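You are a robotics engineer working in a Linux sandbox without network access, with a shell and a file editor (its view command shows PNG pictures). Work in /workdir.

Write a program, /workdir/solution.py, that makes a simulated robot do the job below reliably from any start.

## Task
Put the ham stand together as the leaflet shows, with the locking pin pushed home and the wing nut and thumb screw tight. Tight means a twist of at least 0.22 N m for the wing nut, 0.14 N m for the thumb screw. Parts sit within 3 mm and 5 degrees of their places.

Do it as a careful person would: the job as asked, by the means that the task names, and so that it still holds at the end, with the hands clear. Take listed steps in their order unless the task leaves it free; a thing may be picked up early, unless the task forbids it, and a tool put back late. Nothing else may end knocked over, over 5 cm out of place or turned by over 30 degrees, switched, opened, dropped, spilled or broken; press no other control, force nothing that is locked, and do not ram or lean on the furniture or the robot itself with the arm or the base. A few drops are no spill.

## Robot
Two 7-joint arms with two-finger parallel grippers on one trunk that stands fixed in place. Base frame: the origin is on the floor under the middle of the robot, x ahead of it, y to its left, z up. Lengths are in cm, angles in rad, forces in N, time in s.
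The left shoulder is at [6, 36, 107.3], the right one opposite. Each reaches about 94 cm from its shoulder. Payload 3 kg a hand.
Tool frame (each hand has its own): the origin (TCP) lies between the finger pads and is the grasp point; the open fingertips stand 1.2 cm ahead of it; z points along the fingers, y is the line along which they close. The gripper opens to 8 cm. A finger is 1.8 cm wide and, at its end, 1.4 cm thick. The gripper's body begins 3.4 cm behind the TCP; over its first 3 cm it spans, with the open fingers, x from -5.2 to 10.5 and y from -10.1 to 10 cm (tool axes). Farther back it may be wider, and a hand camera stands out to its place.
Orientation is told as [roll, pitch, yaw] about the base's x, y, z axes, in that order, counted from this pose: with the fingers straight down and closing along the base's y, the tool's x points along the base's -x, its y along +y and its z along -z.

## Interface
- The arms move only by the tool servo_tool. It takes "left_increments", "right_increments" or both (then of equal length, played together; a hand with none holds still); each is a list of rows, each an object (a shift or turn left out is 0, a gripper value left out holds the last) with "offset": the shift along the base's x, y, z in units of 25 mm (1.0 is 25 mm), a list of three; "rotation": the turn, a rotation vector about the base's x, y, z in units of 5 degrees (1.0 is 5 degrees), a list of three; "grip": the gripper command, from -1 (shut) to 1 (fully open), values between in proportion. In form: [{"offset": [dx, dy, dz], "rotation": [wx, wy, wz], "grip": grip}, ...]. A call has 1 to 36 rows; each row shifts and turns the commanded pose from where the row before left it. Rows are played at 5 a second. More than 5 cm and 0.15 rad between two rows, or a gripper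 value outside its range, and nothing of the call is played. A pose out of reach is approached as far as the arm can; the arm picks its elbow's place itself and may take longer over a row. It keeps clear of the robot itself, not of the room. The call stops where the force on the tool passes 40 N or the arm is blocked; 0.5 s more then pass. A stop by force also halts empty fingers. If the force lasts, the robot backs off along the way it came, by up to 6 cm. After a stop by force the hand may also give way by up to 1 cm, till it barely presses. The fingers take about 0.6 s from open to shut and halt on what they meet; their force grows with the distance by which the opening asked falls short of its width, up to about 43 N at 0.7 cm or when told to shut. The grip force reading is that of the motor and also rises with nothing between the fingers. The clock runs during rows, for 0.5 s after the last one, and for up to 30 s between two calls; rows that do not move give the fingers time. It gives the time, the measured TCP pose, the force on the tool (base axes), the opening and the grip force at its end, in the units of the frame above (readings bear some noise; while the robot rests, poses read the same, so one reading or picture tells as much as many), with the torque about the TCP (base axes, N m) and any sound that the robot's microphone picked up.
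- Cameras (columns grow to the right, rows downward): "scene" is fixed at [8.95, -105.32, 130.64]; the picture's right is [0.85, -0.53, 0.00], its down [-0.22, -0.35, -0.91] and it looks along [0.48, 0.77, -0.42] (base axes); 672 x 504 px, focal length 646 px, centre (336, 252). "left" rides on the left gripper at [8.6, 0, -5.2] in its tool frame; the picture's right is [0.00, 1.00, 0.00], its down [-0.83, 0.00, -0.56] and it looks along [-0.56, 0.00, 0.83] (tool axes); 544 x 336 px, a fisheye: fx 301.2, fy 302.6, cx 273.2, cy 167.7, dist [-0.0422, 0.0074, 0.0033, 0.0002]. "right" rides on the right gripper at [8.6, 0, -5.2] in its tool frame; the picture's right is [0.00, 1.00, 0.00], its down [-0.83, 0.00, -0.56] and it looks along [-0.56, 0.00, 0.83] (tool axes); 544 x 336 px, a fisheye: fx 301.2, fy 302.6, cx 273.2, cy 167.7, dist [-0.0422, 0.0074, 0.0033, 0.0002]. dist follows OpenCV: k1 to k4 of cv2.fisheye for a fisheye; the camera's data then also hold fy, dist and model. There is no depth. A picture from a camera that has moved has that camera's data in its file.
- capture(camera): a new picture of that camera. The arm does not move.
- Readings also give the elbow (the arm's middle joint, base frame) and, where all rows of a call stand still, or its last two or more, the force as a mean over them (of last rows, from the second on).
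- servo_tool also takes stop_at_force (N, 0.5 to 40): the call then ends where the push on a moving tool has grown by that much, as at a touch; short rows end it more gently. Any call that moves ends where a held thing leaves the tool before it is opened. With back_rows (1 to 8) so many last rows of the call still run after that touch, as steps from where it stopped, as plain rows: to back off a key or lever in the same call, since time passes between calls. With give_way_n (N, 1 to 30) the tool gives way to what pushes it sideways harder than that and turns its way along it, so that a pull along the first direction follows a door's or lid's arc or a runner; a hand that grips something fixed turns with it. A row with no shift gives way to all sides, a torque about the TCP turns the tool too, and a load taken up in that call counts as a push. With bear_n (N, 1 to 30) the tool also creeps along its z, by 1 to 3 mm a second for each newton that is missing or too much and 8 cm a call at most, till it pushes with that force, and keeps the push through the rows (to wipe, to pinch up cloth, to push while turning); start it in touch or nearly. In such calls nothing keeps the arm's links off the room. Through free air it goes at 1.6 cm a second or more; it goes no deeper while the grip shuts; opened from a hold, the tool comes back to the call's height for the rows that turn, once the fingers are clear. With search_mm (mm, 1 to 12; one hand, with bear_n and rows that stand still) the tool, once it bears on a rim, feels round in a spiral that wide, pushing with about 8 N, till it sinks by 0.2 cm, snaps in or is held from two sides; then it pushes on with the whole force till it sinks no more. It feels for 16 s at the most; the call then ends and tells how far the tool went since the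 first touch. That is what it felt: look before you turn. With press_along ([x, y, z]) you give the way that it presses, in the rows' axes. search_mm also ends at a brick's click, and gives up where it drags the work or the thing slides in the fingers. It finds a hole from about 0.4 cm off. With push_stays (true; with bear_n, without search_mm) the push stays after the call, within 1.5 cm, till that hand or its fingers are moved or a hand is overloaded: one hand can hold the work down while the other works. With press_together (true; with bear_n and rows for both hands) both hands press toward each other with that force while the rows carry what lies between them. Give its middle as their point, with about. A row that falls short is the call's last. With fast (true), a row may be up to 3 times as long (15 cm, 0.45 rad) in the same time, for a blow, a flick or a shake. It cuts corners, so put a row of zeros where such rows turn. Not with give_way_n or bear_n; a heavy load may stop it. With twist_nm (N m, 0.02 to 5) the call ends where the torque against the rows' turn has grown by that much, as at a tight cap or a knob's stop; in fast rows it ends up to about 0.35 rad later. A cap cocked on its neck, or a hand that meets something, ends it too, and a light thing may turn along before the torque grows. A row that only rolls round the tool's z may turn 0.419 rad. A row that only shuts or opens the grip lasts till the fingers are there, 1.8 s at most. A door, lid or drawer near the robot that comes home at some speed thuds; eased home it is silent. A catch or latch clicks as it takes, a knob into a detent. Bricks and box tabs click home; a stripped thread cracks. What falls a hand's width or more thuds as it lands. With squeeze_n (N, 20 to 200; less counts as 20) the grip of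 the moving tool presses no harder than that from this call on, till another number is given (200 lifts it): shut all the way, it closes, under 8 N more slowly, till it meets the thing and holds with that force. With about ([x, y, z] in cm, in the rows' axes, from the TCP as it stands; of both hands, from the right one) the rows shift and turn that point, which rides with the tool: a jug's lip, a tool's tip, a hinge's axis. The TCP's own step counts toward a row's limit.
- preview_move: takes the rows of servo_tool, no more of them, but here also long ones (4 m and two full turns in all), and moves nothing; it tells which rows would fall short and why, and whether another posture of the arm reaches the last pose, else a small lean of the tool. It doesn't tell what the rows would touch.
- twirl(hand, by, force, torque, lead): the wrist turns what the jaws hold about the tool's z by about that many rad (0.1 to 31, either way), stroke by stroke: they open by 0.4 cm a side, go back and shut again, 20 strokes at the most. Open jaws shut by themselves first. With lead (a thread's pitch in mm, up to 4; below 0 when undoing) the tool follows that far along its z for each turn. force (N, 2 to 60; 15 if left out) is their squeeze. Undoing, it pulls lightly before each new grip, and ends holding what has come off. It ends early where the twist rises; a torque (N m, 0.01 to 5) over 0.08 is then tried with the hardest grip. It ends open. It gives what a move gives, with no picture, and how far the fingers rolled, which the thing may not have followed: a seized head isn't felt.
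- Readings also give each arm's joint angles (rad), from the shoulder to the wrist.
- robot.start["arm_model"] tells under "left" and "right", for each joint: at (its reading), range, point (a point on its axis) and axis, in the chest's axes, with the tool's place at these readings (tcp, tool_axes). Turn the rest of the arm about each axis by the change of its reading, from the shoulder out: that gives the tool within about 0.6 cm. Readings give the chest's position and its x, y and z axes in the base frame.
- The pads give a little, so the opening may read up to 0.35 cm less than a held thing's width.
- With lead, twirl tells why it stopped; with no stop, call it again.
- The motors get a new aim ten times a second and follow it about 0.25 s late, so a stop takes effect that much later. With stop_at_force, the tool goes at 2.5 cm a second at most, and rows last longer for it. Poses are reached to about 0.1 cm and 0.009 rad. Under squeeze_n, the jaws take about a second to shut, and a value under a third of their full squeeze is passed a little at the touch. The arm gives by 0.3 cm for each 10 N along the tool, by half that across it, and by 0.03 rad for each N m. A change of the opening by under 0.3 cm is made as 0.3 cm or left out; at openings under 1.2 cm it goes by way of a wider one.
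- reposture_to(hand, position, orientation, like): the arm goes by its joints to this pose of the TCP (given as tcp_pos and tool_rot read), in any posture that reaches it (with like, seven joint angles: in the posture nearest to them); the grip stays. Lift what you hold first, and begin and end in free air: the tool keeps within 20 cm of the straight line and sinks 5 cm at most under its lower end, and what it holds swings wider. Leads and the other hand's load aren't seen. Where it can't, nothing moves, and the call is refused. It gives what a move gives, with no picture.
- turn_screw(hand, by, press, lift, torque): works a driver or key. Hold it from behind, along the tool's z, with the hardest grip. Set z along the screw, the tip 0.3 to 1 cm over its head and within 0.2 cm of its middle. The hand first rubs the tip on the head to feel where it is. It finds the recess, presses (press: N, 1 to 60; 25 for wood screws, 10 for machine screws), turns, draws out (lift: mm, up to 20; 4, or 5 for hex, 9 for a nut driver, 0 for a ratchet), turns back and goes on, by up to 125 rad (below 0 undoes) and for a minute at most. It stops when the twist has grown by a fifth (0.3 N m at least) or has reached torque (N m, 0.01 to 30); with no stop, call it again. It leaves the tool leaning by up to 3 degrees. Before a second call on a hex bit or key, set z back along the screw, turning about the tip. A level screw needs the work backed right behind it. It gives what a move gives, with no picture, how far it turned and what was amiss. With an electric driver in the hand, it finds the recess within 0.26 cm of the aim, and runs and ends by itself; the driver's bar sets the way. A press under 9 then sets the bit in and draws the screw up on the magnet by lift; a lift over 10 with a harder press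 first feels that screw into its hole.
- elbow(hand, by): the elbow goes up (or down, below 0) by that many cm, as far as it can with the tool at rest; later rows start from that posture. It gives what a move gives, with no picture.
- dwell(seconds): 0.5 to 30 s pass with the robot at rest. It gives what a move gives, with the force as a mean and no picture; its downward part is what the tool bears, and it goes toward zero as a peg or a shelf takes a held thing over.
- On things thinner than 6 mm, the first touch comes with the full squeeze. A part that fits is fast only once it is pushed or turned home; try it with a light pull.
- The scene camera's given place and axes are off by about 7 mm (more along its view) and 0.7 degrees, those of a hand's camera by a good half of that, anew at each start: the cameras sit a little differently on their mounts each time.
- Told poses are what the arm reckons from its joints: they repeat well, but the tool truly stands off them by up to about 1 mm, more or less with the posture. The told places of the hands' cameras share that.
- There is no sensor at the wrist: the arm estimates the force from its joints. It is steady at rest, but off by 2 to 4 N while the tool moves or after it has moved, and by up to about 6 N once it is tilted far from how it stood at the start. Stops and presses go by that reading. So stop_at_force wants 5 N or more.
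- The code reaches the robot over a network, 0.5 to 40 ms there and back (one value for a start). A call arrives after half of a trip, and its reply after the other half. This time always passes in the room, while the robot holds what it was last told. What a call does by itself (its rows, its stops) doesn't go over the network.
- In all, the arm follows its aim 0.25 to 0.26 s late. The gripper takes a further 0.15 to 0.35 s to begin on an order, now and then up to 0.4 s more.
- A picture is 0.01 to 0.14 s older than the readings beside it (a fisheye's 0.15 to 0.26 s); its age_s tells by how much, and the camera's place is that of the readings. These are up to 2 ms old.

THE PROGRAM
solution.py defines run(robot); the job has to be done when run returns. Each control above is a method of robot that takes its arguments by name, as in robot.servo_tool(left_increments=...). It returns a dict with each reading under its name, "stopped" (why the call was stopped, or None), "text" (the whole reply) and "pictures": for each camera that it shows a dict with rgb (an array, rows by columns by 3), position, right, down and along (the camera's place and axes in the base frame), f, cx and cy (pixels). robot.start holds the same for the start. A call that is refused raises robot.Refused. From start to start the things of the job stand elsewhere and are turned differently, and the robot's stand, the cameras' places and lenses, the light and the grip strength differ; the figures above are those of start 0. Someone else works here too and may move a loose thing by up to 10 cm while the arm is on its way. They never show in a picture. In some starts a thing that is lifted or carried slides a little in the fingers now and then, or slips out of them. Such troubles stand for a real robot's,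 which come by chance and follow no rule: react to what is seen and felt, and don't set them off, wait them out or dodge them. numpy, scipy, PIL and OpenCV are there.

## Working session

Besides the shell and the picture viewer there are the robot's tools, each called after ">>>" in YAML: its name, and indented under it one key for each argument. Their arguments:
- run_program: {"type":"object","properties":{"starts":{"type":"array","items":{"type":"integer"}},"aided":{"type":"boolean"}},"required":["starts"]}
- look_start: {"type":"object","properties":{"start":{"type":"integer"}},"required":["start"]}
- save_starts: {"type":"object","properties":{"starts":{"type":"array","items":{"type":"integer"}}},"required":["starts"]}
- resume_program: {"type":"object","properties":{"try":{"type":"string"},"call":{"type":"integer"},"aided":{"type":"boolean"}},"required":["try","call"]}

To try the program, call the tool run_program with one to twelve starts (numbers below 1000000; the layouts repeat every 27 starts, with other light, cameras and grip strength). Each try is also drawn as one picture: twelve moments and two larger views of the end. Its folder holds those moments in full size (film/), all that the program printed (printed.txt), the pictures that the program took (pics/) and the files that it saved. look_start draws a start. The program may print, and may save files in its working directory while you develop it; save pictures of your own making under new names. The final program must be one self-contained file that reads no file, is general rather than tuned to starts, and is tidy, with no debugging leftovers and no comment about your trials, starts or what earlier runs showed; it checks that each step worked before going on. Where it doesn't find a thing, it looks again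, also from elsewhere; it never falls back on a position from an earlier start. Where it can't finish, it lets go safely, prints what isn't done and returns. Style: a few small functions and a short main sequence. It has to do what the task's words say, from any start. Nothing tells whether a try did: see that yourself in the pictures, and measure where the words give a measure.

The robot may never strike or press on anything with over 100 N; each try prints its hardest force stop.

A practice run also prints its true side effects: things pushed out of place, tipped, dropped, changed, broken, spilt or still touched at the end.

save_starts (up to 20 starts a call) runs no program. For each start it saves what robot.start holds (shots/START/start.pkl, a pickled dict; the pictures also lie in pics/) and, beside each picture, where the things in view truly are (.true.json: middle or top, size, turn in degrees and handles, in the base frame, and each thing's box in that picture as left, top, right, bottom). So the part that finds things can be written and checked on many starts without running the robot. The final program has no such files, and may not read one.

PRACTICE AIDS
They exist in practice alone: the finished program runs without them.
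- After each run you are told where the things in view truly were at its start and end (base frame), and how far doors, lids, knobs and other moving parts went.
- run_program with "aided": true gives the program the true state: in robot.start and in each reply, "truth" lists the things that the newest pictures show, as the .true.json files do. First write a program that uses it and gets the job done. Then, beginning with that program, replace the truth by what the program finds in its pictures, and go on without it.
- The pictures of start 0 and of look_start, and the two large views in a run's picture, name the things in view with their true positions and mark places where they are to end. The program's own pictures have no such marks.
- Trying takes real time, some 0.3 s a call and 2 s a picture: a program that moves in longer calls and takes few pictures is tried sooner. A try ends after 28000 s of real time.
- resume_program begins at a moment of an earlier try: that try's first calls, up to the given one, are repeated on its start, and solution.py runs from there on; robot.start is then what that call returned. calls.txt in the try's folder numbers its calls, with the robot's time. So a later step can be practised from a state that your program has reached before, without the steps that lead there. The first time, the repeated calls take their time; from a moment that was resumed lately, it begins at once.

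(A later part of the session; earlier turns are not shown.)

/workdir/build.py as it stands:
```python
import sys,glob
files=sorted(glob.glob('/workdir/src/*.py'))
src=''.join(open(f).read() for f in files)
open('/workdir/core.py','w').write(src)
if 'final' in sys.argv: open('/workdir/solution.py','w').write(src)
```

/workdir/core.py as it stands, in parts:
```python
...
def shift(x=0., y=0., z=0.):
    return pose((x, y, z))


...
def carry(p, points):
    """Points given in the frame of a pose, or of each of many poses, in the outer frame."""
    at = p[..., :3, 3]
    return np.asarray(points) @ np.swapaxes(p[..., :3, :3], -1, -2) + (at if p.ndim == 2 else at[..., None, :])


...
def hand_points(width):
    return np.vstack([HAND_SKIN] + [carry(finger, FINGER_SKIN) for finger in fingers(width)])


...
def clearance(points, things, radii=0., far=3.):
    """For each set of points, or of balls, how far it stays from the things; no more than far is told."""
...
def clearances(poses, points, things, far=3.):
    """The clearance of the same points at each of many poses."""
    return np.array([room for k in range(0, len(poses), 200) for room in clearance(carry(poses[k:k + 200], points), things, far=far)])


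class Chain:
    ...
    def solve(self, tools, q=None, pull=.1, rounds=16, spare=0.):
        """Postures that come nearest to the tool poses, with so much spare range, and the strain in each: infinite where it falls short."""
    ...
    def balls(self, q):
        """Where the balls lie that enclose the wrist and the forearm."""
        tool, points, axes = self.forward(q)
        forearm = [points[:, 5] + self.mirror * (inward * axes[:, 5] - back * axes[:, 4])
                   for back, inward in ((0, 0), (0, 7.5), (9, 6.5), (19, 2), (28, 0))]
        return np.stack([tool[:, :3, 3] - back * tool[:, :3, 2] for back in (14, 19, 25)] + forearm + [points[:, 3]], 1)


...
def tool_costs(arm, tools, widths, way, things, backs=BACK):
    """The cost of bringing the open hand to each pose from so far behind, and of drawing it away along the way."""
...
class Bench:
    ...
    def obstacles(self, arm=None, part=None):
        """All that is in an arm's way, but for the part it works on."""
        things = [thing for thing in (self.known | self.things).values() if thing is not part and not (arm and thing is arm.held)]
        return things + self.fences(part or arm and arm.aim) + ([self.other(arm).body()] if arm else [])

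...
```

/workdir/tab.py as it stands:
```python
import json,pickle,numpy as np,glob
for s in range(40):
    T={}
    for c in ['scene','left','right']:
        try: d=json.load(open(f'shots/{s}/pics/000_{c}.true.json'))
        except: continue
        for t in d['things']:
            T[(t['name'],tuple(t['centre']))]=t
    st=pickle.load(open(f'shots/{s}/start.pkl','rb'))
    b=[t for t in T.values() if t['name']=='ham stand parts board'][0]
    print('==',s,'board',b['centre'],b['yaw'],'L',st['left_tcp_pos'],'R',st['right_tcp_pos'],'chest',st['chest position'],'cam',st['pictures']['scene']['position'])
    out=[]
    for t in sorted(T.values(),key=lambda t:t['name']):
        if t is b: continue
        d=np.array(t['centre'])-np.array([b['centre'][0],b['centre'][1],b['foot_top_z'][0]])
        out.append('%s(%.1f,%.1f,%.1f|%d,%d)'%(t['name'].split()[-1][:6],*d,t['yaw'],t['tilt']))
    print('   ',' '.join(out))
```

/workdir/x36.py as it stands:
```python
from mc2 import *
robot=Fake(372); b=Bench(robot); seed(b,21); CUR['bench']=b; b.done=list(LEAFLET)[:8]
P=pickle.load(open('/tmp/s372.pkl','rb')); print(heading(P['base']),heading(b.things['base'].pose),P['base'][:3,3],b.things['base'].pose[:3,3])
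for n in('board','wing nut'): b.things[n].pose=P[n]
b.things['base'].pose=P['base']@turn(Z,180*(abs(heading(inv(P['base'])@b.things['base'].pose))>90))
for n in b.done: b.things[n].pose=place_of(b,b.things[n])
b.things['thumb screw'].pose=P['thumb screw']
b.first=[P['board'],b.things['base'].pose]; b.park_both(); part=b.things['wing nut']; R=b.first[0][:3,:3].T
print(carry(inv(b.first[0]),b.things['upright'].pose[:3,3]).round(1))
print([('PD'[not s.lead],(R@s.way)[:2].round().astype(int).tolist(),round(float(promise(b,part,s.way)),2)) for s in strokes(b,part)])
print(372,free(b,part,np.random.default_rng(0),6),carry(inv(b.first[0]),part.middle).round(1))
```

```bash
cd /workdir; cat > x38.py <<'E'
exec(open('x36.py').read().split("print([('PD'")[0])
T=b.obstacles(None,part); pts=carry(part.pose,NUT.skin); tips=TIPS.reshape(-1,4,4); a=b.arms[0]
print(carry(inv(b.first[0]),pts).max(0),[ (t.shape.corners.min(0).round(1),t.shape.corners.max(0).round(1)) for t in T[11:18] if t.name=='fence'])
tops=shift(*pts[pts[:,2]>pts[:,2].max()-.15].mean(0)+.2*Z)@tips; print(carry(inv(b.first[0]),tops[0,:3,3]))
c0=tool_costs(a,tops,-SLACK,LIFT,[]); c1=tool_costs(a,tops,-SLACK,LIFT,T)
for k in np.argsort(c0)[:40]:
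    q=a.chain.solve(tops[k][None])[0]; t=tops[k]
    h=[(round(float(clearances(t[None],hand_points(0),[x])[0]),1),'h',i) for i,x in enumerate(T)]+[(round(float(clearance(a.chain.balls(q),[x],a.chain.RADII)[0]),1),'a',i) for i,x in enumerate(T)]
    print((R@t[:3,2]).round(1),(R@t[:3,0]).round(1),round(c0[k],1),round(c1[k],1),sorted(h)[:2])
E
OMP_NUM_THREADS=1 timeout 500 python x38.py
```

```text
89.39626741594155 -90.999999999909 [ 69.591 -13.057  80.015] [ 71.  -13.1  80. ]
[26.6 -1.8  1. ]
[20.47  15.631  1.675] [(array([-80., -45., -30.]), array([120.,  80.,   0.])), (array([-60.,  40.,   0.]), array([100.,  80.,  50.])), (array([-60., -12.,   0.]), array([-25.,  80.,  21.])), (array([-60. ,  17.1,   0. ]), array([100. ,  80. ,   3.8])), (array([ 63.5, -14. ,   0. ]), array([120. ,  80. ,  26.7])), (array([-60. ,  17.1,   0. ]), array([13. , 80. ,  5.4])), (array([47. , 17.1,  0. ]), array([100. ,  80. ,   5.4]))]
[19.439 14.336  3.249]
[ 0.   0.4 -0.9] [-0.8 -0.5 -0.3] 0.3 inf [(-3.3, 'a', 10), (-3.0, 'a', 8)]
[ 0.2  0.3 -0.9] [ 0.3 -0.9 -0.3] 0.3 inf [(-2.2, 'a', 10), (-2.1, 'a', 8)]
[ 0.2  0.3 -0.9] [-0.3  0.9  0.3] 0.3 inf [(-2.2, 'a', 10), (-2.1, 'a', 8)]
[ 0.1  0.4 -0.9] [ 0.6 -0.7 -0.3] 0.3 inf [(-3.2, 'a', 10), (-3.1, 'a', 8)]
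[ 0.2  0.4 -0.9] [-1.  -0.2 -0.3] 0.3 inf [(-2.4, 'a', 10), (-2.3, 'a', 8)]
[ 0.1  0.4 -0.9] [-0.6  0.7  0.3] 0.3 inf [(-3.2, 'a', 10), (-3.1, 'a', 8)]
[-0.2  0.5 -0.9] [ 0.3 -0.8 -0.5] 0.4 inf [(-4.7, 'a', 10), (-1.7, 'a', 8)]
[-0.2  0.5 -0.9] [-0.3  0.8  0.5] 0.4 inf [(-4.7, 'a', 10), (-1.7, 'a', 8)]
[ 0.4  0.2 -0.9] [-0.7 -0.4 -0.5] 0.4 inf [(-0.1, 'h', 14), (-0.1, 'h', 16)]
[-0.2  0.5 -0.8] [-0.8  0.4  0.5] 0.6 inf [(-4.5, 'a', 10), (-2.6, 'a', 8)]
[ 0.5  0.3 -0.8] [-0.3 -0.8 -0.5] 0.7 inf [(-1.5, 'h', 16), (-0.7, 'h', 14)]
[-0.2  0.5 -0.8] [ 0.8 -0.4 -0.5] 0.7 inf [(-4.5, 'a', 10), (-2.6, 'a', 8)]
[ 0.3  0.4 -0.9] [-0.6 -0.7 -0.5] 0.7 inf [(-1.0, 'a', 10), (-0.9, 'a', 8)]
[-0.2  0.6 -0.8] [0.3 0.8 0.5] 0.7 inf [(-3.0, 'a', 8), (-2.6, 'a', 10)]
[-0.2  0.6 -0.8] [-0.3 -0.8 -0.5] 0.8 inf [(-3.0, 'a', 8), (-2.6, 'a', 10)]
[-0.   0.5 -0.9] [-0.   0.9  0.5] 0.8 inf [(-2.9, 'a', 10), (-0.8, 'a', 8)]
[-0.   0.5 -0.9] [ 0.  -0.9 -0.5] 0.8 inf [(-2.9, 'a', 10), (-0.7, 'a', 8)]
[ 0.7  0.3 -0.7] [-0.5 -0.5 -0.7] 0.9 inf [(-2.7, 'h', 16), (-1.9, 'h', 14)]
[-0.3  0.7 -0.7] [-0.   0.7  0.7] 1.0 inf [(-6.4, 'a', 10), (-4.6, 'a', 8)]
[-0.3  0.7 -0.7] [ 0.  -0.7 -0.7] 1.0 inf [(-6.4, 'a', 10), (-4.6, 'a', 8)]
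[ 0.2  0.5 -0.9] [0.3 0.8 0.5] 1.1 inf [(-2.2, 'a', 10), (-2.1, 'a', 8)]
[ 0.2  0.5 -0.9] [-0.3 -0.8 -0.5] 1.1 inf [(-2.1, 'a', 10), (-2.0, 'a', 8)]
[ 0.6  0.4 -0.7] [-0.6 -0.4 -0.7] 1.1 inf [(-1.2, 'h', 11), (-1.1, 'h', 16)]
[ 0.4  0.4 -0.8] [-0.9 -0.2 -0.5] 1.1 inf [(-0.6, 'h', 14), (-0.0, 'a', 10)]
[-0.   0.4 -0.9] [ 0.8 -0.5 -0.3] 1.2 inf [(-4.2, 'a', 10), (-2.7, 'a', 8)]
[-0.2  0.7 -0.7] [-0.2  0.7  0.7] 1.2 inf [(-5.6, 'a', 10), (-5.4, 'a', 8)]
[-0.2  0.7 -0.7] [ 0.2 -0.7 -0.7] 1.3 inf [(-5.6, 'a', 10), (-5.4, 'a', 8)]
[-0.   0.6 -0.8] [-0.6  0.7  0.5] 1.3 inf [(-3.1, 'a', 10), (-1.7, 'a', 8)]
[-0.   0.6 -0.8] [ 0.6 -0.7 -0.5] 1.3 inf [(-3.1, 'a', 10), (-1.7, 'a', 8)]
[ 0.6  0.4 -0.7] [0.6 0.4 0.7] 1.3 inf [(-1.1, 'h', 16), (-0.0, 'h', 14)]
[-0.   0.4 -0.9] [-0.8  0.5  0.3] 1.3 inf [(-4.2, 'a', 10), (-2.8, 'a', 8)]
[ 0.2  0.4 -0.9] [1.  0.2 0.3] 1.4 inf [(-3.6, 'a', 10), (-3.5, 'a', 8)]
[ 0.5  0.3 -0.8] [ 0.9 -0.1  0.5] 1.4 inf [(-0.7, 'h', 14), (1.0, 'h', 7)]
[ 0.   0.6 -0.8] [0.6 0.7 0.5] 1.4 inf [(-0.4, 'h', 14), (0.5, 'a', 10)]
[ 0.   0.6 -0.8] [-0.6 -0.7 -0.5] 1.4 inf [(-0.4, 'h', 14), (0.1, 'h', 7)]
[ 0.5  0.3 -0.8] [-0.9  0.1 -0.5] 1.5 inf [(-0.8, 'h', 14), (-0.8, 'h', 16)]
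[ 0.   0.4 -0.9] [0.8 0.5 0.3] 1.5 inf [(-1.2, 'a', 10), (-1.1, 'a', 8)]
[ 0.4  0.4 -0.8] [0.9 0.2 0.5] 1.5 inf [(-0.6, 'h', 14), (0.0, 'a', 10)]
[ 0.2  0.5 -0.8] [-0.7 -0.4 -0.5] 1.5 inf [(-4.1, 'a', 10), (-3.3, 'a', 8)]
[-0.4  0.6 -0.7] [-0.6  0.4  0.7] 1.5 inf [(-5.3, 'a', 10), (-4.6, 'a', 8)]
```

```bash
cd /workdir; cp /tmp/f_bench_before.py src/f_bench.py; python build.py; python tab.py 2>/dev/null | head -28 | cut -c1-90; (OMP_NUM_THREADS=1 timeout 560 python t15.py all 17 1 3 4 5 6 7 9 10 11 12 13 14 > /tmp/o1 2>&1 &  OMP_NUM_THREADS=1 timeout 560 python t15.py all 0 15 18 19 21 22 23 24 25 26 > /tmp/o2 2>&1; wait); cat /tmp/o1 /tmp/o2 | cut -c1-200
```

```text
== 0 board [66.5, 27.0, 81.7] -90.0 L [47.26, 26.42, 107.89] R [40.67, -5.45, 110.11] ches
    washer(-8.0,-10.8,2.4|-90,0) pot(-2.5,31.0,10.0|-40,0) block(9.9,-4.5,3.6|-90,0) block
== 1 board [66.5, 7.0, 81.7] -90.0 L [52.27, 8.66, 113.67] R [49.33, -36.5, 113.82] chest 
    washer(-8.0,-10.8,2.4|-90,0) pot(-2.5,31.0,10.0|-40,0) block(9.9,-4.5,3.6|-90,0) block
== 2 board [66.5, 22.0, 81.7] -90.0 L [52.85, 33.21, 115.62] R [67.2, -18.1, 112.41] chest
    dough(19.3,-51.7,2.2|180,21) dough(26.5,-51.8,2.3|-180,24) washer(-8.0,-10.8,2.4|-90,0
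== 3 board [71.5, 12.0, 81.7] -90.0 L [66.25, 16.88, 110.31] R [48.85, -25.11, 107.55] che
    washer(-8.0,-10.8,2.4|-90,0) table(23.5,9.0,1.8|180,0) pot(-2.5,31.0,10.0|-40,0) block
== 4 board [66.5, 27.0, 81.7] -90.0 L [57.37, 39.63, 111.52] R [51.14, -11.84, 107.04] che
    dough(19.3,-51.7,2.2|180,21) washer(-8.0,-10.8,2.4|-90,0) pot(-2.5,31.0,10.0|-40,0) bl
== 5 board [71.5, 17.0, 81.7] -90.0 L [56.87, 25.47, 114.29] R [62.72, -20.96, 108.79] che
    dough(19.3,-51.7,2.2|180,21) washer(-8.0,-10.8,2.4|-90,0) pot(-2.5,31.0,10.0|-40,0) bl
== 6 board [71.5, 17.0, 81.7] -90.0 L [64.41, 24.82, 107.58] R [61.38, -19.18, 107.13] che
    washer(-8.0,-10.8,2.4|-90,0) table(23.7,8.9,1.8|179,0) pot(-2.5,31.0,10.0|-40,0) block
== 7 board [71.5, 7.0, 81.7] -90.0 L [63.32, 23.15, 109.99] R [46.31, -22.69, 113.26] ches
    washer(-8.0,-10.8,2.4|-90,0) pot(-2.5,31.0,10.0|-40,0) block(9.9,-4.5,3.6|-90,0) block
== 8 board [66.5, 22.0, 81.7] -90.0 L [60.83, 31.65, 115.88] R [51.61, -18.28, 115.4] ches
    washer(-8.0,-10.8,2.4|-90,0) pot(-2.5,31.0,10.0|-40,0) block(9.9,-4.5,3.6|-90,0) block
== 9 board [71.5, 12.0, 81.7] -90.0 L [49.93, 19.03, 108.5] R [50.45, -22.13, 110.73] ches
    washer(-8.0,-10.8,2.4|-90,0) pot(-2.5,31.0,10.0|-40,0) block(9.9,-4.5,3.6|-90,0) block
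== 10 board [71.5, 27.0, 81.7] -90.0 L [45.17, 28.2, 109.95] R [55.94, -18.4, 112.65] ches
    washer(-8.0,-10.8,2.4|-90,0) pot(-2.5,31.0,10.0|-40,0) block(9.9,-4.5,3.6|-90,0) block
== 11 board [71.5, 17.0, 81.7] -90.0 L [51.33, 21.09, 114.31] R [48.34, -17.24, 107.9] che
    washer(-8.0,-10.8,2.4|-90,0) pot(-2.5,31.0,10.0|-40,0) block(9.9,-4.5,3.6|-90,0) block
== 12 board [76.5, 22.0, 81.7] -90.0 L [48.92, 21.33, 109.34] R [58.26, -25.4, 112.53] che
    washer(-8.0,-10.8,2.4|-90,0) block(9.9,-4.5,3.6|-90,0) block(9.9,-12.5,3.6|-90,0) dish
== 13 board [66.5, 27.0, 81.7] -90.0 L [56.82, 36.27, 109.57] R [63.45, -11.75, 107.95] ch
    dough(19.3,-51.7,2.2|180,21) dough(26.5,-51.8,2.3|-180,24) washer(-8.0,-10.8,2.4|-90,0
17 35s  fir:l0(9)r0 sec:l30(8)r0 spi:r0 dis:l0 upr:l0 pin:l30H0 col:l15 was:r0 win:l28(7)Tr80Wr0 thu:r0Tr200Wr0
1 45s  fir:r0 sec:r0(11) spi:r0 dis:r1 upr:r45 pin:l30(8)H0 col:r0 was:r1 win:l1(16)r29(7)Tr80Wr10 thu:r0Tr200Wr0
3 52s  fir:r30(8) sec:r30(7)r0 spi:r1 dis:r15 upr:l44 pin:l30H0 col:r~15 was:r0 win:SHOVEr15(11)l~15(9)Tr80~Wr32 thu:r1Tr200Wr0
4 43s  SLIDE fir:l0 sec:l15 spi:l0 dis:l1 upr:l15 pin:r30H30 col:l15 was:r~1(12) win:l28(11)Tr80Wr10 thu:r1Tr200Wr0
5 31s  fir:r30(9) sec:r45(8)r15 spi:r0 dis:r0 upr:l15 pin:l30H0 col:r~30 was:r0 win:l28(7)Tr80Wr16 thu:rFAIL(the right arm has no room@drive_in/offer/fetch/pick/take/seize/approach) thu:rFAIL(the righ
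6 60s  fir:r30(9) sec:l0r15 spi:r1 dis:l~15r0 upr:l16l15(9)r~15 pin:l30(8)H0 col:l30 was:r0 win:l2l29(7)Tr80Wr0 thu:r0Tr200Wr0
7 51s  fir:r15(8)r0 sec:r30(11)r15 spi:r1 dis:r0 upr:l0r0 pin:l30H0 col:r14 was:r0 win:l2r29Tr80Wr32 thu:r0Tr200Wr0
9 32s  fir:r15(9)r0 sec:r45r15 spi:r0 dis:r30 upr:l45 pin:l30H0 col:l15r15 was:r0 win:r1Tr80Wr16 thu:r0Tr200Wr0
10 45s  fir:l1(9)r30 sec:l30(8)r0 spi:r15 dis:l30 upr:l14 pin:l30H0 col:l15 was:r0 win:l15Tr80Wl16 thu:r19(17)r9Tr200Wr0
11 39s  fir:r30 sec:r45(7)r15 spi:r0 dis:r30 upr:l30 pin:l30(9)H0 col:r~30 was:r0 win:l27(8)Tr80Wr0 thu:r0Tr200Wr0
12 58s  fir:l14(11)r15 sec:l45r0 spi:l1r0 dis:l15r0 upr:l7(13)r15 pin:l29H0 col:l~30 was:r1 win:l2l29(7)Tr80Wl16 thu:r15Tr200Wr0
13 46s  fir:l15 sec:l0(10)r15 spi:r16 dis:l0 upr:l0 pin:l30(8)H0 col:l0 was:r0 win:l28(14)Tr80Wl10 thu:r1Tr200Wr0
0 37s  fir:l15 sec:l15r0 spi:r14 dis:l~0 upr:l0 pin:l30(10)H0 col:l~0 was:r0 win:l28(11)Tr80Wl10 thu:l0Tr200Wr0
15 29s  fir:r30 sec:r45(8)r0 spi:r0 dis:r15 upr:l30 pin:l30H0 col:r~15 was:r0 win:r28(7)Tr80Wr10 thu:r0Tr200Wr0
18 56s  fir:r0 sec:r30(7)r30 spi:r0 dis:r1 upr:l15 pin:l30(9)H0 col:r~0 was:r0 win:SHOVEr11(11)r15(9)Tr80Wr16 thu:r15Tr200Wr0
19 54s  SLIDE fir:l15(7)r0 sec:l30(8)r0 spi:l0r0 dis:l15 upr:l7(11) pin:l30H0 col:l15 was:r0 win:l2l29(7)Tr80Wr0 thu:l15Tr200Wr0
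21 37s  fir:l30(8) sec:l0r0 spi:r15 dis:l30 upr:l0 pin:l30H0 col:l~16 was:r0 win:l6(14)Tr80Wl10 thu:r1Tr200Wr0
22 51s  SLIDE fir:l0 sec:l15 spi:l0 dis:l1 upr:l15 pin:r30H30 col:l15 was:r0 win:l2l29(9)Tr80Wr10 thu:r0Tr200Wr0
23 40s  fir:l15(7)r0 sec:l45(8)r0 spi:l0r0 dis:l~15r0 upr:l7(14)r0 pin:l30H0 col:l15 was:r0 win:l15Tr80Wr0 thu:r15Tr200Wr0
24 44s  fir:l0(8)r15 sec:l[upr]0l0r30 spi:r0 dis:r14 upr:l0 pin:l30(7)H0 col:r15 was:r~0 win:r1Tr80Wr10 thu:r15Tr200Wr0
25 37s  SLIDE fir:r0 sec:l30 spi:l1 dis:r0 upr:l45 pin:r30H45 col:r0 was:r1 win:r43(8)Tr60Wr0 thu:r0Tr200Wr0
26 36s  fir:r15(8) sec:r30(9)r0 spi:r1 dis:r0 upr:l45 pin:l30H0 col:r~15 was:r1(12) win:r28(8)Tr80Wr10 thu:r53Tr200Wr0
```

```bash
cd /workdir; ls; wc -l src/*.py; cat t15.py; cat build.py
```

```text
__pycache__
build.py
cam.py
core.py
dev.py
devv.py
dv.py
exp.py
fake.py
harness.py
keep
lay.py
leaning.pkl
mc.py
mc2.py
mc3.py
mfit.py
mfit2.py
off0.pkl
off1.pkl
p.py
p1.py
p2.py
p3.py
p4.py
p5.py
p6.py
p7.py
pf.py
pics
pl.py
pv.py
pw.py
q.py
runs
shots
smoke.py
sol_dev.py
sol_drag.py
sol_pin.py
sol_stress.py
solution.py
src
start0
sub.py
t1.py
t10.py
t11.py
t12.py
t13.py
t14.py
t15.py
t2.py
t3.py
t4.py
t5.py
t6.py
t7.py
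t8.py
t9.py
tab.py
th.py
tt.py
tv.py
v1.py
v2.py
v3.py
w1.py
why.py
why2.py
x1.py
x10.py
x11.py
x12.py
x13.py
x14.py
x15.py
x16.py
x17.py
x18.py
x19.py
x2.py
x20.py
x21.py
x22.py
x23.py
x24.py
x25.py
x26.py
x27.py
x28.py
x29.py
x3.py
x30.py
x31.py
x32.py
x33.py
x34.py
x35.py
x36.py
x37.py
x38.py
x4.py
x5.py
x6.py
x7.py
x8.py
x9.py
   185 src/a_geo.py
   152 src/b_parts.py
   284 src/c_arm.py
   212 src/d_see.py
   110 src/e_plan.py
   330 src/f_bench.py
   273 src/g_steps.py
   365 src/h_job.py
  1911 total
"offline: the whole job on the kinematic stand-in.  t15.py all|fir,sec LAYOUTS ; env FAR, NOISE"
from fake import *
import contextlib,warnings; warnings.simplefilter('ignore')
core.rough_fit=lambda*a:0
core.FAR=float(os.environ.get('FAR',core.FAR)); NOISE=int(os.environ.get('NOISE',1))
def wrap(name,pre=None,post=None):
    f=getattr(core,name)
    def g(*a,**k):
        if pre: pre(*a,**k)
        r=f(*a,**k)
        return post and post(r,*a,**k) or r
    setattr(core,name,g)
def say(t): CUR['txt']+=t
tilt=lambda arm:np.degrees(np.arccos(-arm.tool[2,2].clip(-1,1)))
wrap('seize',lambda bench,arm,part,grasp:setattr(arm.robot,'want',grasp.width))
wrap('pick',lambda bench,leg,part:say(leg.arm.side[0]+('[%s]'%part.name[:3] if part.name!=CUR['name'] else '')),lambda r,bench,leg,part:say('%.0f%s'%(tilt(leg.arm),'(%.0f)'%leg.cost if leg.cost>7 else '')))
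wrap('slide_base',lambda *a:say(' SLIDE'))
wrap('brace',None,lambda r,b,arm,k:say('H%.0f%s'%(tilt(arm),'p'*(arm.width<.1))))
wrap('turning_room',None,lambda r,*a:say('T%s%d'%(r[0].side[0],r[2])))
Fake.twirl=lambda s,**k:dict(s.s,stopped='twist',text='twist')
def _ins(r,b,arm,p,*a,**k):
    if p.shape is NUT and CUR['strokes']: p.pose=place_of(b,p)@turn(Z,CUR['spin'])
wrap('inspect',None,_ins)
wrap('wring',lambda arm,t:say('W%s%.0f'%(arm.side[0],tilt(arm))))
def bear(arm,way,n,**k):
    if arm.held and arm.held.shape is NUT: arm.move(shift(z=-.7)@arm.tool)
    if arm.held and arm.held.shape is PIN: arm.move(shift(*way*offset(CUR['bench'],arm.held)[0])@arm.tool)
Arm.bear=bear
Arm.twist=lambda arm,n:1. if n==2 else 0
_roll=Arm.roll
def roll(arm,deg,*a,**k):
    _roll(arm,min(deg,10) if CUR["strokes"]>2 else deg,*a,**k); b=CUR['bench']; p=b.things[CUR['name']]; CUR['strokes']+=deg>0
    if CUR['strokes']>2 and deg>10: return 'torque'
Arm.roll=roll
for s in map(int,sys.argv[2:]):
    robot=Fake(s); bench=Bench(robot); t0=time.time(); CUR.update(txt='',s=s,bench=bench); seed(bench,s); bench.fences()
    rng=np.random.default_rng(s+100*NOISE)
    if NOISE:
        for t in bench.things.values(): t.nudge(rng.normal(size=6)*((.05,.05,.03,.005,.005,.01) if t.name in LEAFLET else (.05,.05,.02,0,0,.002)))
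    for n in ['base']+list(LEAFLET):
        CUR.update(name=n,strokes=0,spin=float(os.environ.get('SPIN',rng.uniform(0,180))))
        for attempt in range(2):
          try:
            if n=='base': base_path(bench) and core.slide_base(bench,base_path(bench))
            elif n[:3] in sys.argv[1] or sys.argv[1]=='all': 
                say(' '+n[:3]+':')
                if cornered(bench,bench.things[n]):
                    say('SHOVE'); shove_board(bench); B=bench.things['board']
                    for t in [B]+[bench.things[m] for m in bench.to_do() if bench.things[m].middle[2]>82]: t.pose=shift(2.2)@t.pose
                install(bench,n)
            break
          except Trouble as e:
            say('FAIL(%s@%s)'%(str(e)[:40],'/'.join(f.name for f in traceback.extract_tb(sys.exc_info()[2])[2:] if f.name not in 'g')))
            open('/tmp/fail_%d_%s.pkl'%(s,n[:3]),'wb').write(dumps((bench,robot.s))); let_go(bench)
            if 'no way to grasp' in str(e): break
        if n!='base' and n not in bench.done: bench.things[n].pose=place_of(bench,bench.things[n]); bench.done.append(n)
    for a in bench.arms: bench.park(a)
    print(s,'%.0fs'%(time.time()-t0),CUR['txt'],flush=True); LOG.clear()
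import sys,glob
files=sorted(glob.glob('/workdir/src/*.py'))
src=''.join(open(f).read() for f in files)
open('/workdir/core.py','w').write(src)
if 'final' in sys.argv: open('/workdir/solution.py','w').write(src)
```

```bash
cd /workdir; cat src/f_bench.py
```

```text
# ---------------------------------------------------------------- the bench

TABLE = 80.
DOWN = turn(Y, 180)


def on_top(cm=.3, degrees=3.):
    return spread((cm, cm, .03), (.1, .1, degrees))


def in_place(thing):
    """The spread of something that should have stayed where it was seen."""
    return spread((.1, .1, .04), .4) if thing.name in LEAFLET else on_top(.1, .4)


def in_hand(arm, loose=1.):
    small = loose * (arm.held.shape.radius < 3)
    return spread((.15 * loose, .03, .1 * loose), (.5 + 3 * small, 3 * (loose + small), 1 + small), arm.tool)


class Bench:
    """The two arms and all that is known to stand before them."""

    def __init__(self, robot):
        self.arms = [Arm(robot, side) for side in ('left', 'right')]
        self.things, self.known, self.done, self.missing = {}, {}, [], []
        self.dice, self.first, self.slides, self.misses = np.random.default_rng(0), None, 0, 0

    def to_do(self):
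        return [name for name in LEAFLET if name not in self.done]

    def other(self, arm):
        return self.arms[arm is self.arms[0]]

    def fences(self, part=None):
        """The table, and the room to keep out of: behind and beside the work, and where a missing part may be."""
        board, base = self.first or (self.things['board'].pose, self.things['base'].pose)
        back, end = 14.7, carry(inv(board), base[:3, 3])[0] + 23.4 + 8 * abs(board[:3, 1] @ base[:3, 0])
        if part:
            back = max(back, carry(inv(board) @ part.pose, part.shape.corners)[:, 1].max() + 1.5)
        bodies = [box(-80, 120, -45, 80, -30, 0), box(-60, 100, 40, 80, 0, 50), box(-60, -25, -12, 80, 0, 21),
                  prism(0, -60, 100, (back, 0), (back, 3.8), (back + 1.7, 5.4), (80, 5.4), (80, 0)),
                  prism(0, end, 120, (-14, 0), (0, 26.7), (80, 26.7), (80, 0))]
        if self.missing:
            bodies.append(box(-24, 22, -16, 20, 0, 1.4 + max(LEAFLET[name][0].high[2] for name in self.missing)))
        return [Thing('fence', Solid([body]), board) for body in bodies]

    def obstacles(self, arm=None, part=None):
        """All that is in an arm's way, but for the part it works on."""
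        things = [thing for thing in (self.known | self.things).values() if thing is not part and not (arm and thing is arm.held)]
        return things + self.fences(part or arm and arm.aim) + ([self.other(arm).body()] if arm else [])

    def travel(self, arm, to):
        arm.travel(to, self.obstacles(arm))

    def approach(self, arm, to, **options):
        """A straight move to a pose near by, if the arm has room there."""
        if arm.room(arm.chain.solve(to[None], arm.joints, pull=0)[0], self.obstacles(arm), to[None])[0] < -.4:
            raise Trouble('the %s arm has no room' % arm.side)
        arm.move(to, **options)

    def park(self, arm):
        """Takes an arm out of the way, and there brings its elbow back up if it has swung out."""
        rest = shift(36, -52 * arm.chain.mirror, 116) @ DOWN
        if apart(arm.tool, rest)[0] > 2:
            self.travel(arm, rest)
        if arm.swung > .6 and not arm.held:
            with contextlib.suppress(arm.robot.Refused):
                like = arm.chain.solve(rest[None])[0][0]
                arm.note(arm.robot.reposture_to(hand=arm.side, position=list(rest[:3, 3]), orientation=[0, 0, 0], like=list(like)))

    def park_both(self):
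        """Parks the arms as far as they find a way, first the one that has come farther across."""
        for arm in 2 * sorted(self.arms, key=lambda arm: -arm.chain.mirror * arm.tool[1, 3]):
            with contextlib.suppress(Trouble, KeyError):
                self.park(arm)

    def measure(self, loose, views, least=UNSEEN + .02):
        """Fits things to pictures and tells how well each agrees; one that scores too little keeps its pose."""
        others, poses = list(self.things.values()), [thing.pose for thing in loose]
        for thing in loose:
            rough_fit(thing, loose[thing], views, others)
        scores = fit(loose, views, others)
        for thing, score, before in zip(loose, scores, poses):
            thing.pose = thing.pose if score >= least else before
            for part in others:
                if part.name in self.done and thing.name in ('base', LEAFLET[part.name][1]):
                    part.pose = thing.pose @ inv(before) @ part.pose
        for arm in self.arms:
            if arm.held in loose:
                arm.hold = inv(arm.tool) @ arm.held.pose
        return scores

    def look(self, arm, point, distance, unlike=(), side=Z):
        """Takes a picture of a point from a free place on one side of it, unlike the places of some earlier pictures.

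        After a search in vain, chance has a say in the place.
        """
        if not self.other(arm).held:
            self.park(self.other(arm))
        turns = [turn(Z, yaw) @ turn(Y, -pitch) @ DOWN for yaw in range(0, 360, 20) for pitch in (-30, -15, 0, 15, 30)]
        aims = np.array([(0, -.1, 1), (0, -.12, 1.2), (0, -.14, 1.4), (-.5, -.14, 1.4), (.5, -.14, 1.4)]) * distance
        tools = np.array([shift(*point - carry(at @ arm.mount, aim)) @ at for at in turns for aim in aims])
        eyes, things = (tools @ arm.mount)[:, :3, 3], self.obstacles(arm)
        q, costs = arm.chain.solve(tools)
        costs += .3 * abs(q - arm.joints).sum(1) + 3 * (np.linalg.norm(side) - unit(eyes - point) @ side)
        costs += np.tile(np.linalg.norm(aims, axis=1) + abs(aims[:, 0]), len(turns)) * 4 / distance
        costs += 2 * bool(self.misses) * self.dice.random(len(costs))
        for view in unlike:
            costs += 2 * np.exp(-(np.array([apart(view.tool, at)[1] for at in tools]) / 50) ** 2)
            costs += 2 * np.exp(-(np.linalg.norm(eyes - view.camera[:3, 3], axis=1) / (.4 * distance)) ** 2)
        good = np.flatnonzero(np.isfinite(costs))
        room = arm.room(q[good], things, tools[good]) if len(good) else good
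        costs[good] += np.where(room > MARGIN, 10 * (2.5 - room).clip(0), np.inf)
        costs[clearance(np.linspace(point + 4 * unit(eyes - point), eyes, 30, axis=1), [*self.things.values(), things[-1]]) < .5] = np.inf
        for k in np.argsort(costs)[:np.isfinite(costs).sum()][:20:5]:
            with contextlib.suppress(NoWay):
                arm.travel(tools[k], things)
                return View(arm)
        raise NoWay('the %s arm finds no place to look from' % arm.side)

    def check(self, arm, thing, loose):
        """Refits a thing from where an arm stands; if it is too faint from there, from farther off.  The dark screw may stay faint."""
        here, least = arm.tool, UNSEEN - .1 * (thing.shape is SCREW)
        if self.measure({thing: loose}, [View(arm)])[0] < least:
            if self.measure({thing: loose}, self.looks(thing.middle, (16 + thing.shape.radius,) * 2, arm))[0] < least + .02:
                raise Trouble('the %s is not where it was' % thing.name)
            self.travel(arm, here)

    def looks(self, point, distances, arm=None):
        """Pictures of a point from different sides."""
        views = []
        for distance in distances:
            views.append(self.look(arm or self.arms[int(point[1] < 0)], point, distance, views))
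        return views


def place_of(bench, part):
    _, receiver, place = LEAFLET[part.name]
    return bench.things[receiver].pose @ place


def like_place(bench, part):
    """The place of a round part on its receiver, turned as the part is."""
    return LEAFLET[part.name][2] @ turn(Z, heading(inv(place_of(bench, part)) @ part.pose))


def offset(bench, part):
    """How far a part is out of its place along its way in and across it, and by how many degrees it is turned."""
    off, kind = inv(place_of(bench, part)) @ part.pose, part.shape
    if kind.fold == ROUND or kind is NUT:
        off = off @ turn(Z, -heading(off))
    return off[2, 3], np.hypot(*off[:2, 3]), min(apart(off, like)[1] for like in turns(kind.fold))


def seated(bench, part, out=0.):
    """Whether a part is in its place, or no farther than so much from it on its way in."""
    height, aside, angle = offset(bench, part)
    height += (part.shape is DISH) * np.radians(angle) * 4
    return -.45 < height < .25 + out and aside < .25 + out / 10 and angle < 4 + np.degrees(.1 / part.shape.radius) + 4 * out


# ---------------------------------------------------------------- finding things

def grid(centre, reach, step):
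    """Spots on the table round a point."""
    spots = np.mgrid[-reach:reach:step, -reach:reach:step, :1].reshape(3, -1).T + (step / 2, step / 2, 0)
    return spots[np.linalg.norm(spots, axis=1) < reach] + (*centre[:2], TABLE)


def resting_spots(bench, centre, reach, step):
    """Where a part may rest near a point and within reach: on the table, the board or the base, or on the crockery behind them."""
    spots, tops = grid(centre, reach, step), [bench.things['board'], bench.things['base']]
    spots = spots[np.min([np.linalg.norm((spots - arm.chain.points[0])[:, :2], axis=1) for arm in bench.arms], 0) < 94]
    bodies = [(top.pose, body.hull) for top in tops for body in top.shape.bodies]
    outside = np.array([np.maximum(local - hull.max_bound, hull.min_bound - local)[:, :2].max(1)
                        for at, hull in bodies for local in [carry(inv(at), spots)]])
    back = carry(inv(tops[0].pose), spots)[:, 1]
    levels = [(0, (outside.min(0) > -1.5) & (back > -16.5)), (3.7, back > 18)]
    levels += [(hull.max_bound[2], out < (1.5 if hull.min_bound[2] == 0 else .5)) for (_, hull), out in zip(bodies, outside)]
    return np.vstack([spots[where] + height * Z for height, where in levels])


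def guesses(bench, thing, poses, spots, step, views):
    """Poses of a thing that the pictures speak for, each after its score; the best comes first."""
    others, found = [other for other in bench.things.values() if other is not thing], []
    for view in views:
        view.discount(others)
    for thing.pose in search(thing.shape, poses, spots, step, views, 6):
        score, = bench.measure({thing: spread(.7 * step, np.degrees(step / thing.shape.radius))}, views, 0)
        if clearance(carry(thing.pose, thing.shape.corners)[None], others)[0] > -.5:
            found.append((score, thing.pose))
    for view in views:
        view.discount([])
    return sorted(found, key=first_of, reverse=True)


def calibrate(bench, views):
    """Fits the cameras' mounts along with all that has been found."""
    loose = {thing: spread(.1, 1) if thing.name in LEAFLET else on_top(.5, 2) for thing in bench.things.values()}
    return fit(loose, views, list(loose), (14, 10, 7, 5, 3, 2, 1.5, 1.5)[4 * (len(loose) > 2):], calibrate=True)


def find_tops(bench, old):
    """Finds the board and the base, first from afar, and tells the pictures that it took; after a search in vain, they aim aside."""
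    table = Thing('table', Solid([box(48, 150, -100, 100, 0, TABLE + 24)]), np.eye(4))
    aside = turn(Z, 360 * bench.dice.random())[:3, 0]
    for arm in bench.arms:
        arm.travel(shift(44, 3 * aside[1] - 24 * arm.chain.mirror, TABLE + 40) @ DOWN, [table, bench.other(arm).body(), *old.values()])
    views, found = [View(arm) for arm in bench.arms], {}
    base_yaws = heading(old['base'].pose) + np.arange(-60, 61, 3) if bench.done else range(0, 360, 3)
    for name, shape, yaws in (('board', BOARD, range(-135, -44, 3)), ('base', BASE, base_yaws)):
        top = Thing(name, shape, None)
        best = guesses(bench, top, [turn(Z, yaw) for yaw in yaws], grid((70, 0), 42, 1.2), 1.2, views)
        if not best or best[0][0] < FAINT:
            raise Trouble('the %s is not in sight' % name)
        top.pose = flat(best[0][1], TABLE)
        found[name] = top
    bench.things.update(found)
    for name, (kind, receiver, place) in LEAFLET.items():
        if name in bench.done:
            spin = heading(inv(old[receiver].pose) @ old[name].pose) * (kind is NUT)
            bench.things[name] = Thing(name, kind, bench.things[receiver].pose @ place @ turn(Z, spin))
    for arm, top in zip(bench.arms, found.values()):
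        views += bench.looks(top.middle + 8 * bool(bench.misses) * aside, (27,) * 4, arm)
    if bench.done:
        bench.measure({found['base']: on_top(1, 2)}, views)
    if calibrate(bench, views)[:2].min() < SEEN:
        raise Trouble('the board and the base are not clear in the pictures')
    bench.first = bench.first or [top.pose for top in found.values()]
    return views


def confirm(bench, part, poses, views):
    """Whether the pictures show a part in one of some likely poses."""
    for part.pose in poses:
        if bench.measure({part: spread((.15, .15, .05), 1.5)}, views)[0] > SEEN + .04:
            return True
    return False


def scrutinize(bench, part, at, step):
    """Looks closely where a part may be: the best score, its pose and the pictures.

    The score counts for less among the crockery, and for a washer on its rim, which looks like any edge.
    """
    kind, part.pose = part.shape, at
    try:
        views = bench.looks(part.middle, (12 + 1.5 * kind.radius,) * 3)
    except Trouble:
        return 0, at, []
    spots = resting_spots(bench, part.middle, max(2.4, 1.1 * kind.radius), step)
    found = [(bench.measure({part: spread(step, np.degrees(step / kind.radius))}, views, 0)[0], part.pose)]
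    for rests in filter(None, (kind.rests, kind.leans)):
        found += guesses(bench, part, kind.headings(rests, min(20, np.degrees(step / kind.radius))), spots, step, views)
    score, at = max(found, key=first_of)
    return score - .08 * (carry(inv(bench.first[0]) @ at, kind.middle)[1] > 18 or kind is WASHER and at[2, 2] < .9), at, views


def locate(bench, part, views, last):
    """Finds a part where it was last, or near there, or else anywhere in some pictures; tells those that it took of it."""
    kind, step = part.shape, min(1.2, part.shape.radius / 4.5)
    tried = [scrutinize(bench, part, at, .8 * step) for at in last]
    areas = [(close, carry(at, kind.middle), 12, 3) for at, (_, _, close) in zip(last, tried)]
    for pictures, centre, reach, most in areas + [(views, carry(bench.things['board'].pose, (10, 4, 0)), 38 + 20 * len(last), 7)]:
        spots, found = resting_spots(bench, centre, reach, step), []
        for rest in kind.rests:
            if pictures and all(guess[0] < SURE for guess in tried + found):
                found += guesses(bench, part, kind.headings([rest], np.degrees(step / kind.radius)), spots, step, pictures)
        for guess, at in sorted(found, key=first_of, reverse=True):
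            new = all(guess > score + .03 or np.linalg.norm(carry(at - other, kind.middle)) > 1.2 for score, other, _ in tried)
            if new and len(tried) < most and all(score < SURE for score, _, _ in tried):
                tried.append(scrutinize(bench, part, at, .8 * step))
    score, at, close = max(tried, key=first_of, default=(0, None, None))
    if score < (SEEN + .02 if kind.radius < 3 else SURE - .02) - .02 * min(bench.misses, 2):
        part.pose, bench.misses = next(iter(last), None), bench.misses + 1
        raise Trouble('the %s is not in sight' % part.name)
    part.pose = at
    return close


def inspect(bench, arm, part, out=0., pushed=.08):
    """Checks by eye that a part is seated on its receiver, which may have been pushed so far; in doubt, from more sides."""
    views, receiver, nut = [View(arm)], bench.things[LEAFLET[part.name][1]], part.shape is NUT
    loose = spread((.12, .12, .2), (1, 1, 6)) if nut else spread(.15, np.degrees(.1 / part.shape.radius))
    for part.pose in [part.pose] * 3:
        if nut:
            part.pose = max([(bench.measure({part: loose}, views)[0], part.pose) for part.pose in part.pose @ turns(24)[:12]], key=first_of)[1]
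        score, _ = bench.measure({part: loose, receiver: on_top(pushed, 4 * pushed)}, views)
        if score > (SURE + .04 - .04 * len(views) if nut else SEEN) and seated(bench, part, out):
            return
        if len(views) < 3:
            views.append(bench.look(arm, part.middle, 14 + part.shape.radius, views))
    raise Trouble('the %s is not in its place' % part.name)


def review(bench, views):
    """Looks closely at the newest part of the stand, and strikes off one that is no longer in its place, unless a later one locks it there."""
    newest = bench.things[bench.done[-1] if bench.done else 'base']
    views = views + bench.looks(newest.middle, (17, 17), bench.arms[1])
    scores = dict(zip(bench.things, calibrate(bench, views)))
    for name in list(bench.done):
        locked = name in ('upright', 'collar', 'washer') and max(bench.done, key=list(LEAFLET).index) != name
        if not locked and (scores[name] < FAINT or not seated(bench, bench.things[name])):
            bench.done.remove(name)
            inspect(bench, bench.arms[1], bench.things[name])
            bench.done = sorted(bench.done + [name], key=list(LEAFLET).index)


def take_stock(bench, doubted):
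    """Finds everything anew; a doubted part is not expected where it was."""
    old, bench.things = bench.known | bench.things, {}
    bench.known, bench.missing = old, sorted(bench.to_do(), key=lambda name: -LEAFLET[name][0].high[2])
    views = find_tops(bench, old)
    board = bench.things['board'].pose
    for name in list(bench.missing):
        part, likely = Thing(name, LEAFLET[name][0], None), [board @ HOLDERS[name]] if name in HOLDERS else []
        if name in old and name != doubted:
            likely += [old[name].pose, board @ inv(old['board'].pose) @ old[name].pose]
        if confirm(bench, part, likely, views[2:]):
            bench.things[name] = part
            bench.missing.remove(name)
    while bench.missing:
        part = Thing(bench.missing[0], LEAFLET[bench.missing[0]][0], None)
        views += locate(bench, part, views[:10], [old[part.name].pose] if part.name in old else [])
        bench.things[bench.missing.pop(0)] = part
    bench.misses = 0
    review(bench, views)
```

```bash
cd /workdir; cp keep/final_v4.py solution.py; python -c "import ast;ast.parse(open('solution.py').read());print('ok')"; wc -l solution.py; echo; echo; ls -lt --time-style=full-iso runs | head -8; ls -l --time-style=full-iso src keep
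```

```text
ok
1865 solution.py


total 584
drwxr-xr-x 4 agent agent 4096 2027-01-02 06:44:48.881111684 +0000 050_start1042
drwxr-xr-x 4 agent agent 4096 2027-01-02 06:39:54.485099267 +0000 050_start1046
drwxr-xr-x 4 agent agent 4096 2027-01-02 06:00:59.141000766 +0000 050_start1043
drwxr-xr-x 4 agent agent 4096 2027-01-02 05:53:36.744982106 +0000 050_start1033
drwxr-xr-x 4 agent agent 4096 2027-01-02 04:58:58.172843822 +0000 048_start358
drwxr-xr-x 4 agent agent 4096 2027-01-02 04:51:18.332824426 +0000 048_start372
drwxr-xr-x 4 agent agent 4096 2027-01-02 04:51:10.592824100 +0000 048_start362
keep:
total 392
-rw-r--r-- 1 agent agent 93022 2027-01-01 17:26:04.846225234 +0000 final_v1.py
-rw-r--r-- 1 agent agent 94253 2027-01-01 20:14:53.073848062 +0000 final_v2.py
-rw-r--r-- 1 agent agent 95110 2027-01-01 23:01:27.932902137 +0000 final_v3.py
-rw-r--r-- 1 agent agent 98077 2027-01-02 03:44:58.267864068 +0000 final_v4.py
drwxr-xr-x 2 agent agent  4096 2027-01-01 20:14:53.078450695 +0000 src
drwxr-xr-x 2 agent agent  4096 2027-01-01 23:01:27.937435340 +0000 src_v3
drwxr-xr-x 2 agent agent  4096 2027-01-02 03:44:58.275568143 +0000 src_v4

src:
total 116
-rw-r--r-- 1 agent agent  6825 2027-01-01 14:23:26.143942073 +0000 a_geo.py
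-rw-r--r-- 1 agent agent 10465 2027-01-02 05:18:08.103179997 +0000 b_parts.py
-rw-r--r-- 1 agent agent 15072 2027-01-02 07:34:04.264934424 +0000 c_arm.py
-rw-r--r-- 1 agent agent 12627 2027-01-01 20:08:19.963610348 +0000 d_see.py
-rw-r--r-- 1 agent agent  6032 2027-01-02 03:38:17.572870369 +0000 e_plan.py
-rw-r--r-- 1 agent agent 17997 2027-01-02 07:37:07.092110032 +0000 f_bench.py
-rw-r--r-- 1 agent agent 14150 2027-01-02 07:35:03.534977977 +0000 g_steps.py
-rw-r--r-- 1 agent agent 17715 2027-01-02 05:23:41.184382845 +0000 h_job.py
```

>>> look_start:
  start: 5

```text
clock: 0.0
left_tcp_pos: [56.87, 25.47, 114.29]
left_tool_rot: [0.0, 0.0, -0.002]
left_contact_force: [0.0, 0.0, 0.0]
left_wrist_torque: [0.0, 0.0, 0.0]
left_grip_width: 8.0
left_finger_force: 0.0
left_joint angles: [0.098, -0.129, 0.101, 2.03, 0.014, 1.239, 0.192]
left_elbow: [9.99, 34.8, 139.71]
right_tcp_pos: [62.72, -20.96, 108.79]
right_tool_rot: [0.0, 0.0, 0.0]
right_contact_force: [0.0, 0.0, 0.0]
right_wrist_torque: [0.0, 0.0, 0.0]
right_grip_width: 8.0
right_finger_force: 0.0
right_joint angles: [0.169, 0.105, 0.094, 1.892, -0.01, 1.145, 0.267]
right_elbow: [17.21, -33.3, 137.9]
chest position: [0.01, -0.0, 107.29]
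chest axes: [[1.0, -0.0004, 0.0], [0.0004, 1.0, 0.0], [0.0, 0.0, 1.0]]
pictures: runs/051_start5/pics/000_scene.png, runs/051_start5/pics/000_right.png, runs/051_start5/pics/000_left.png
```

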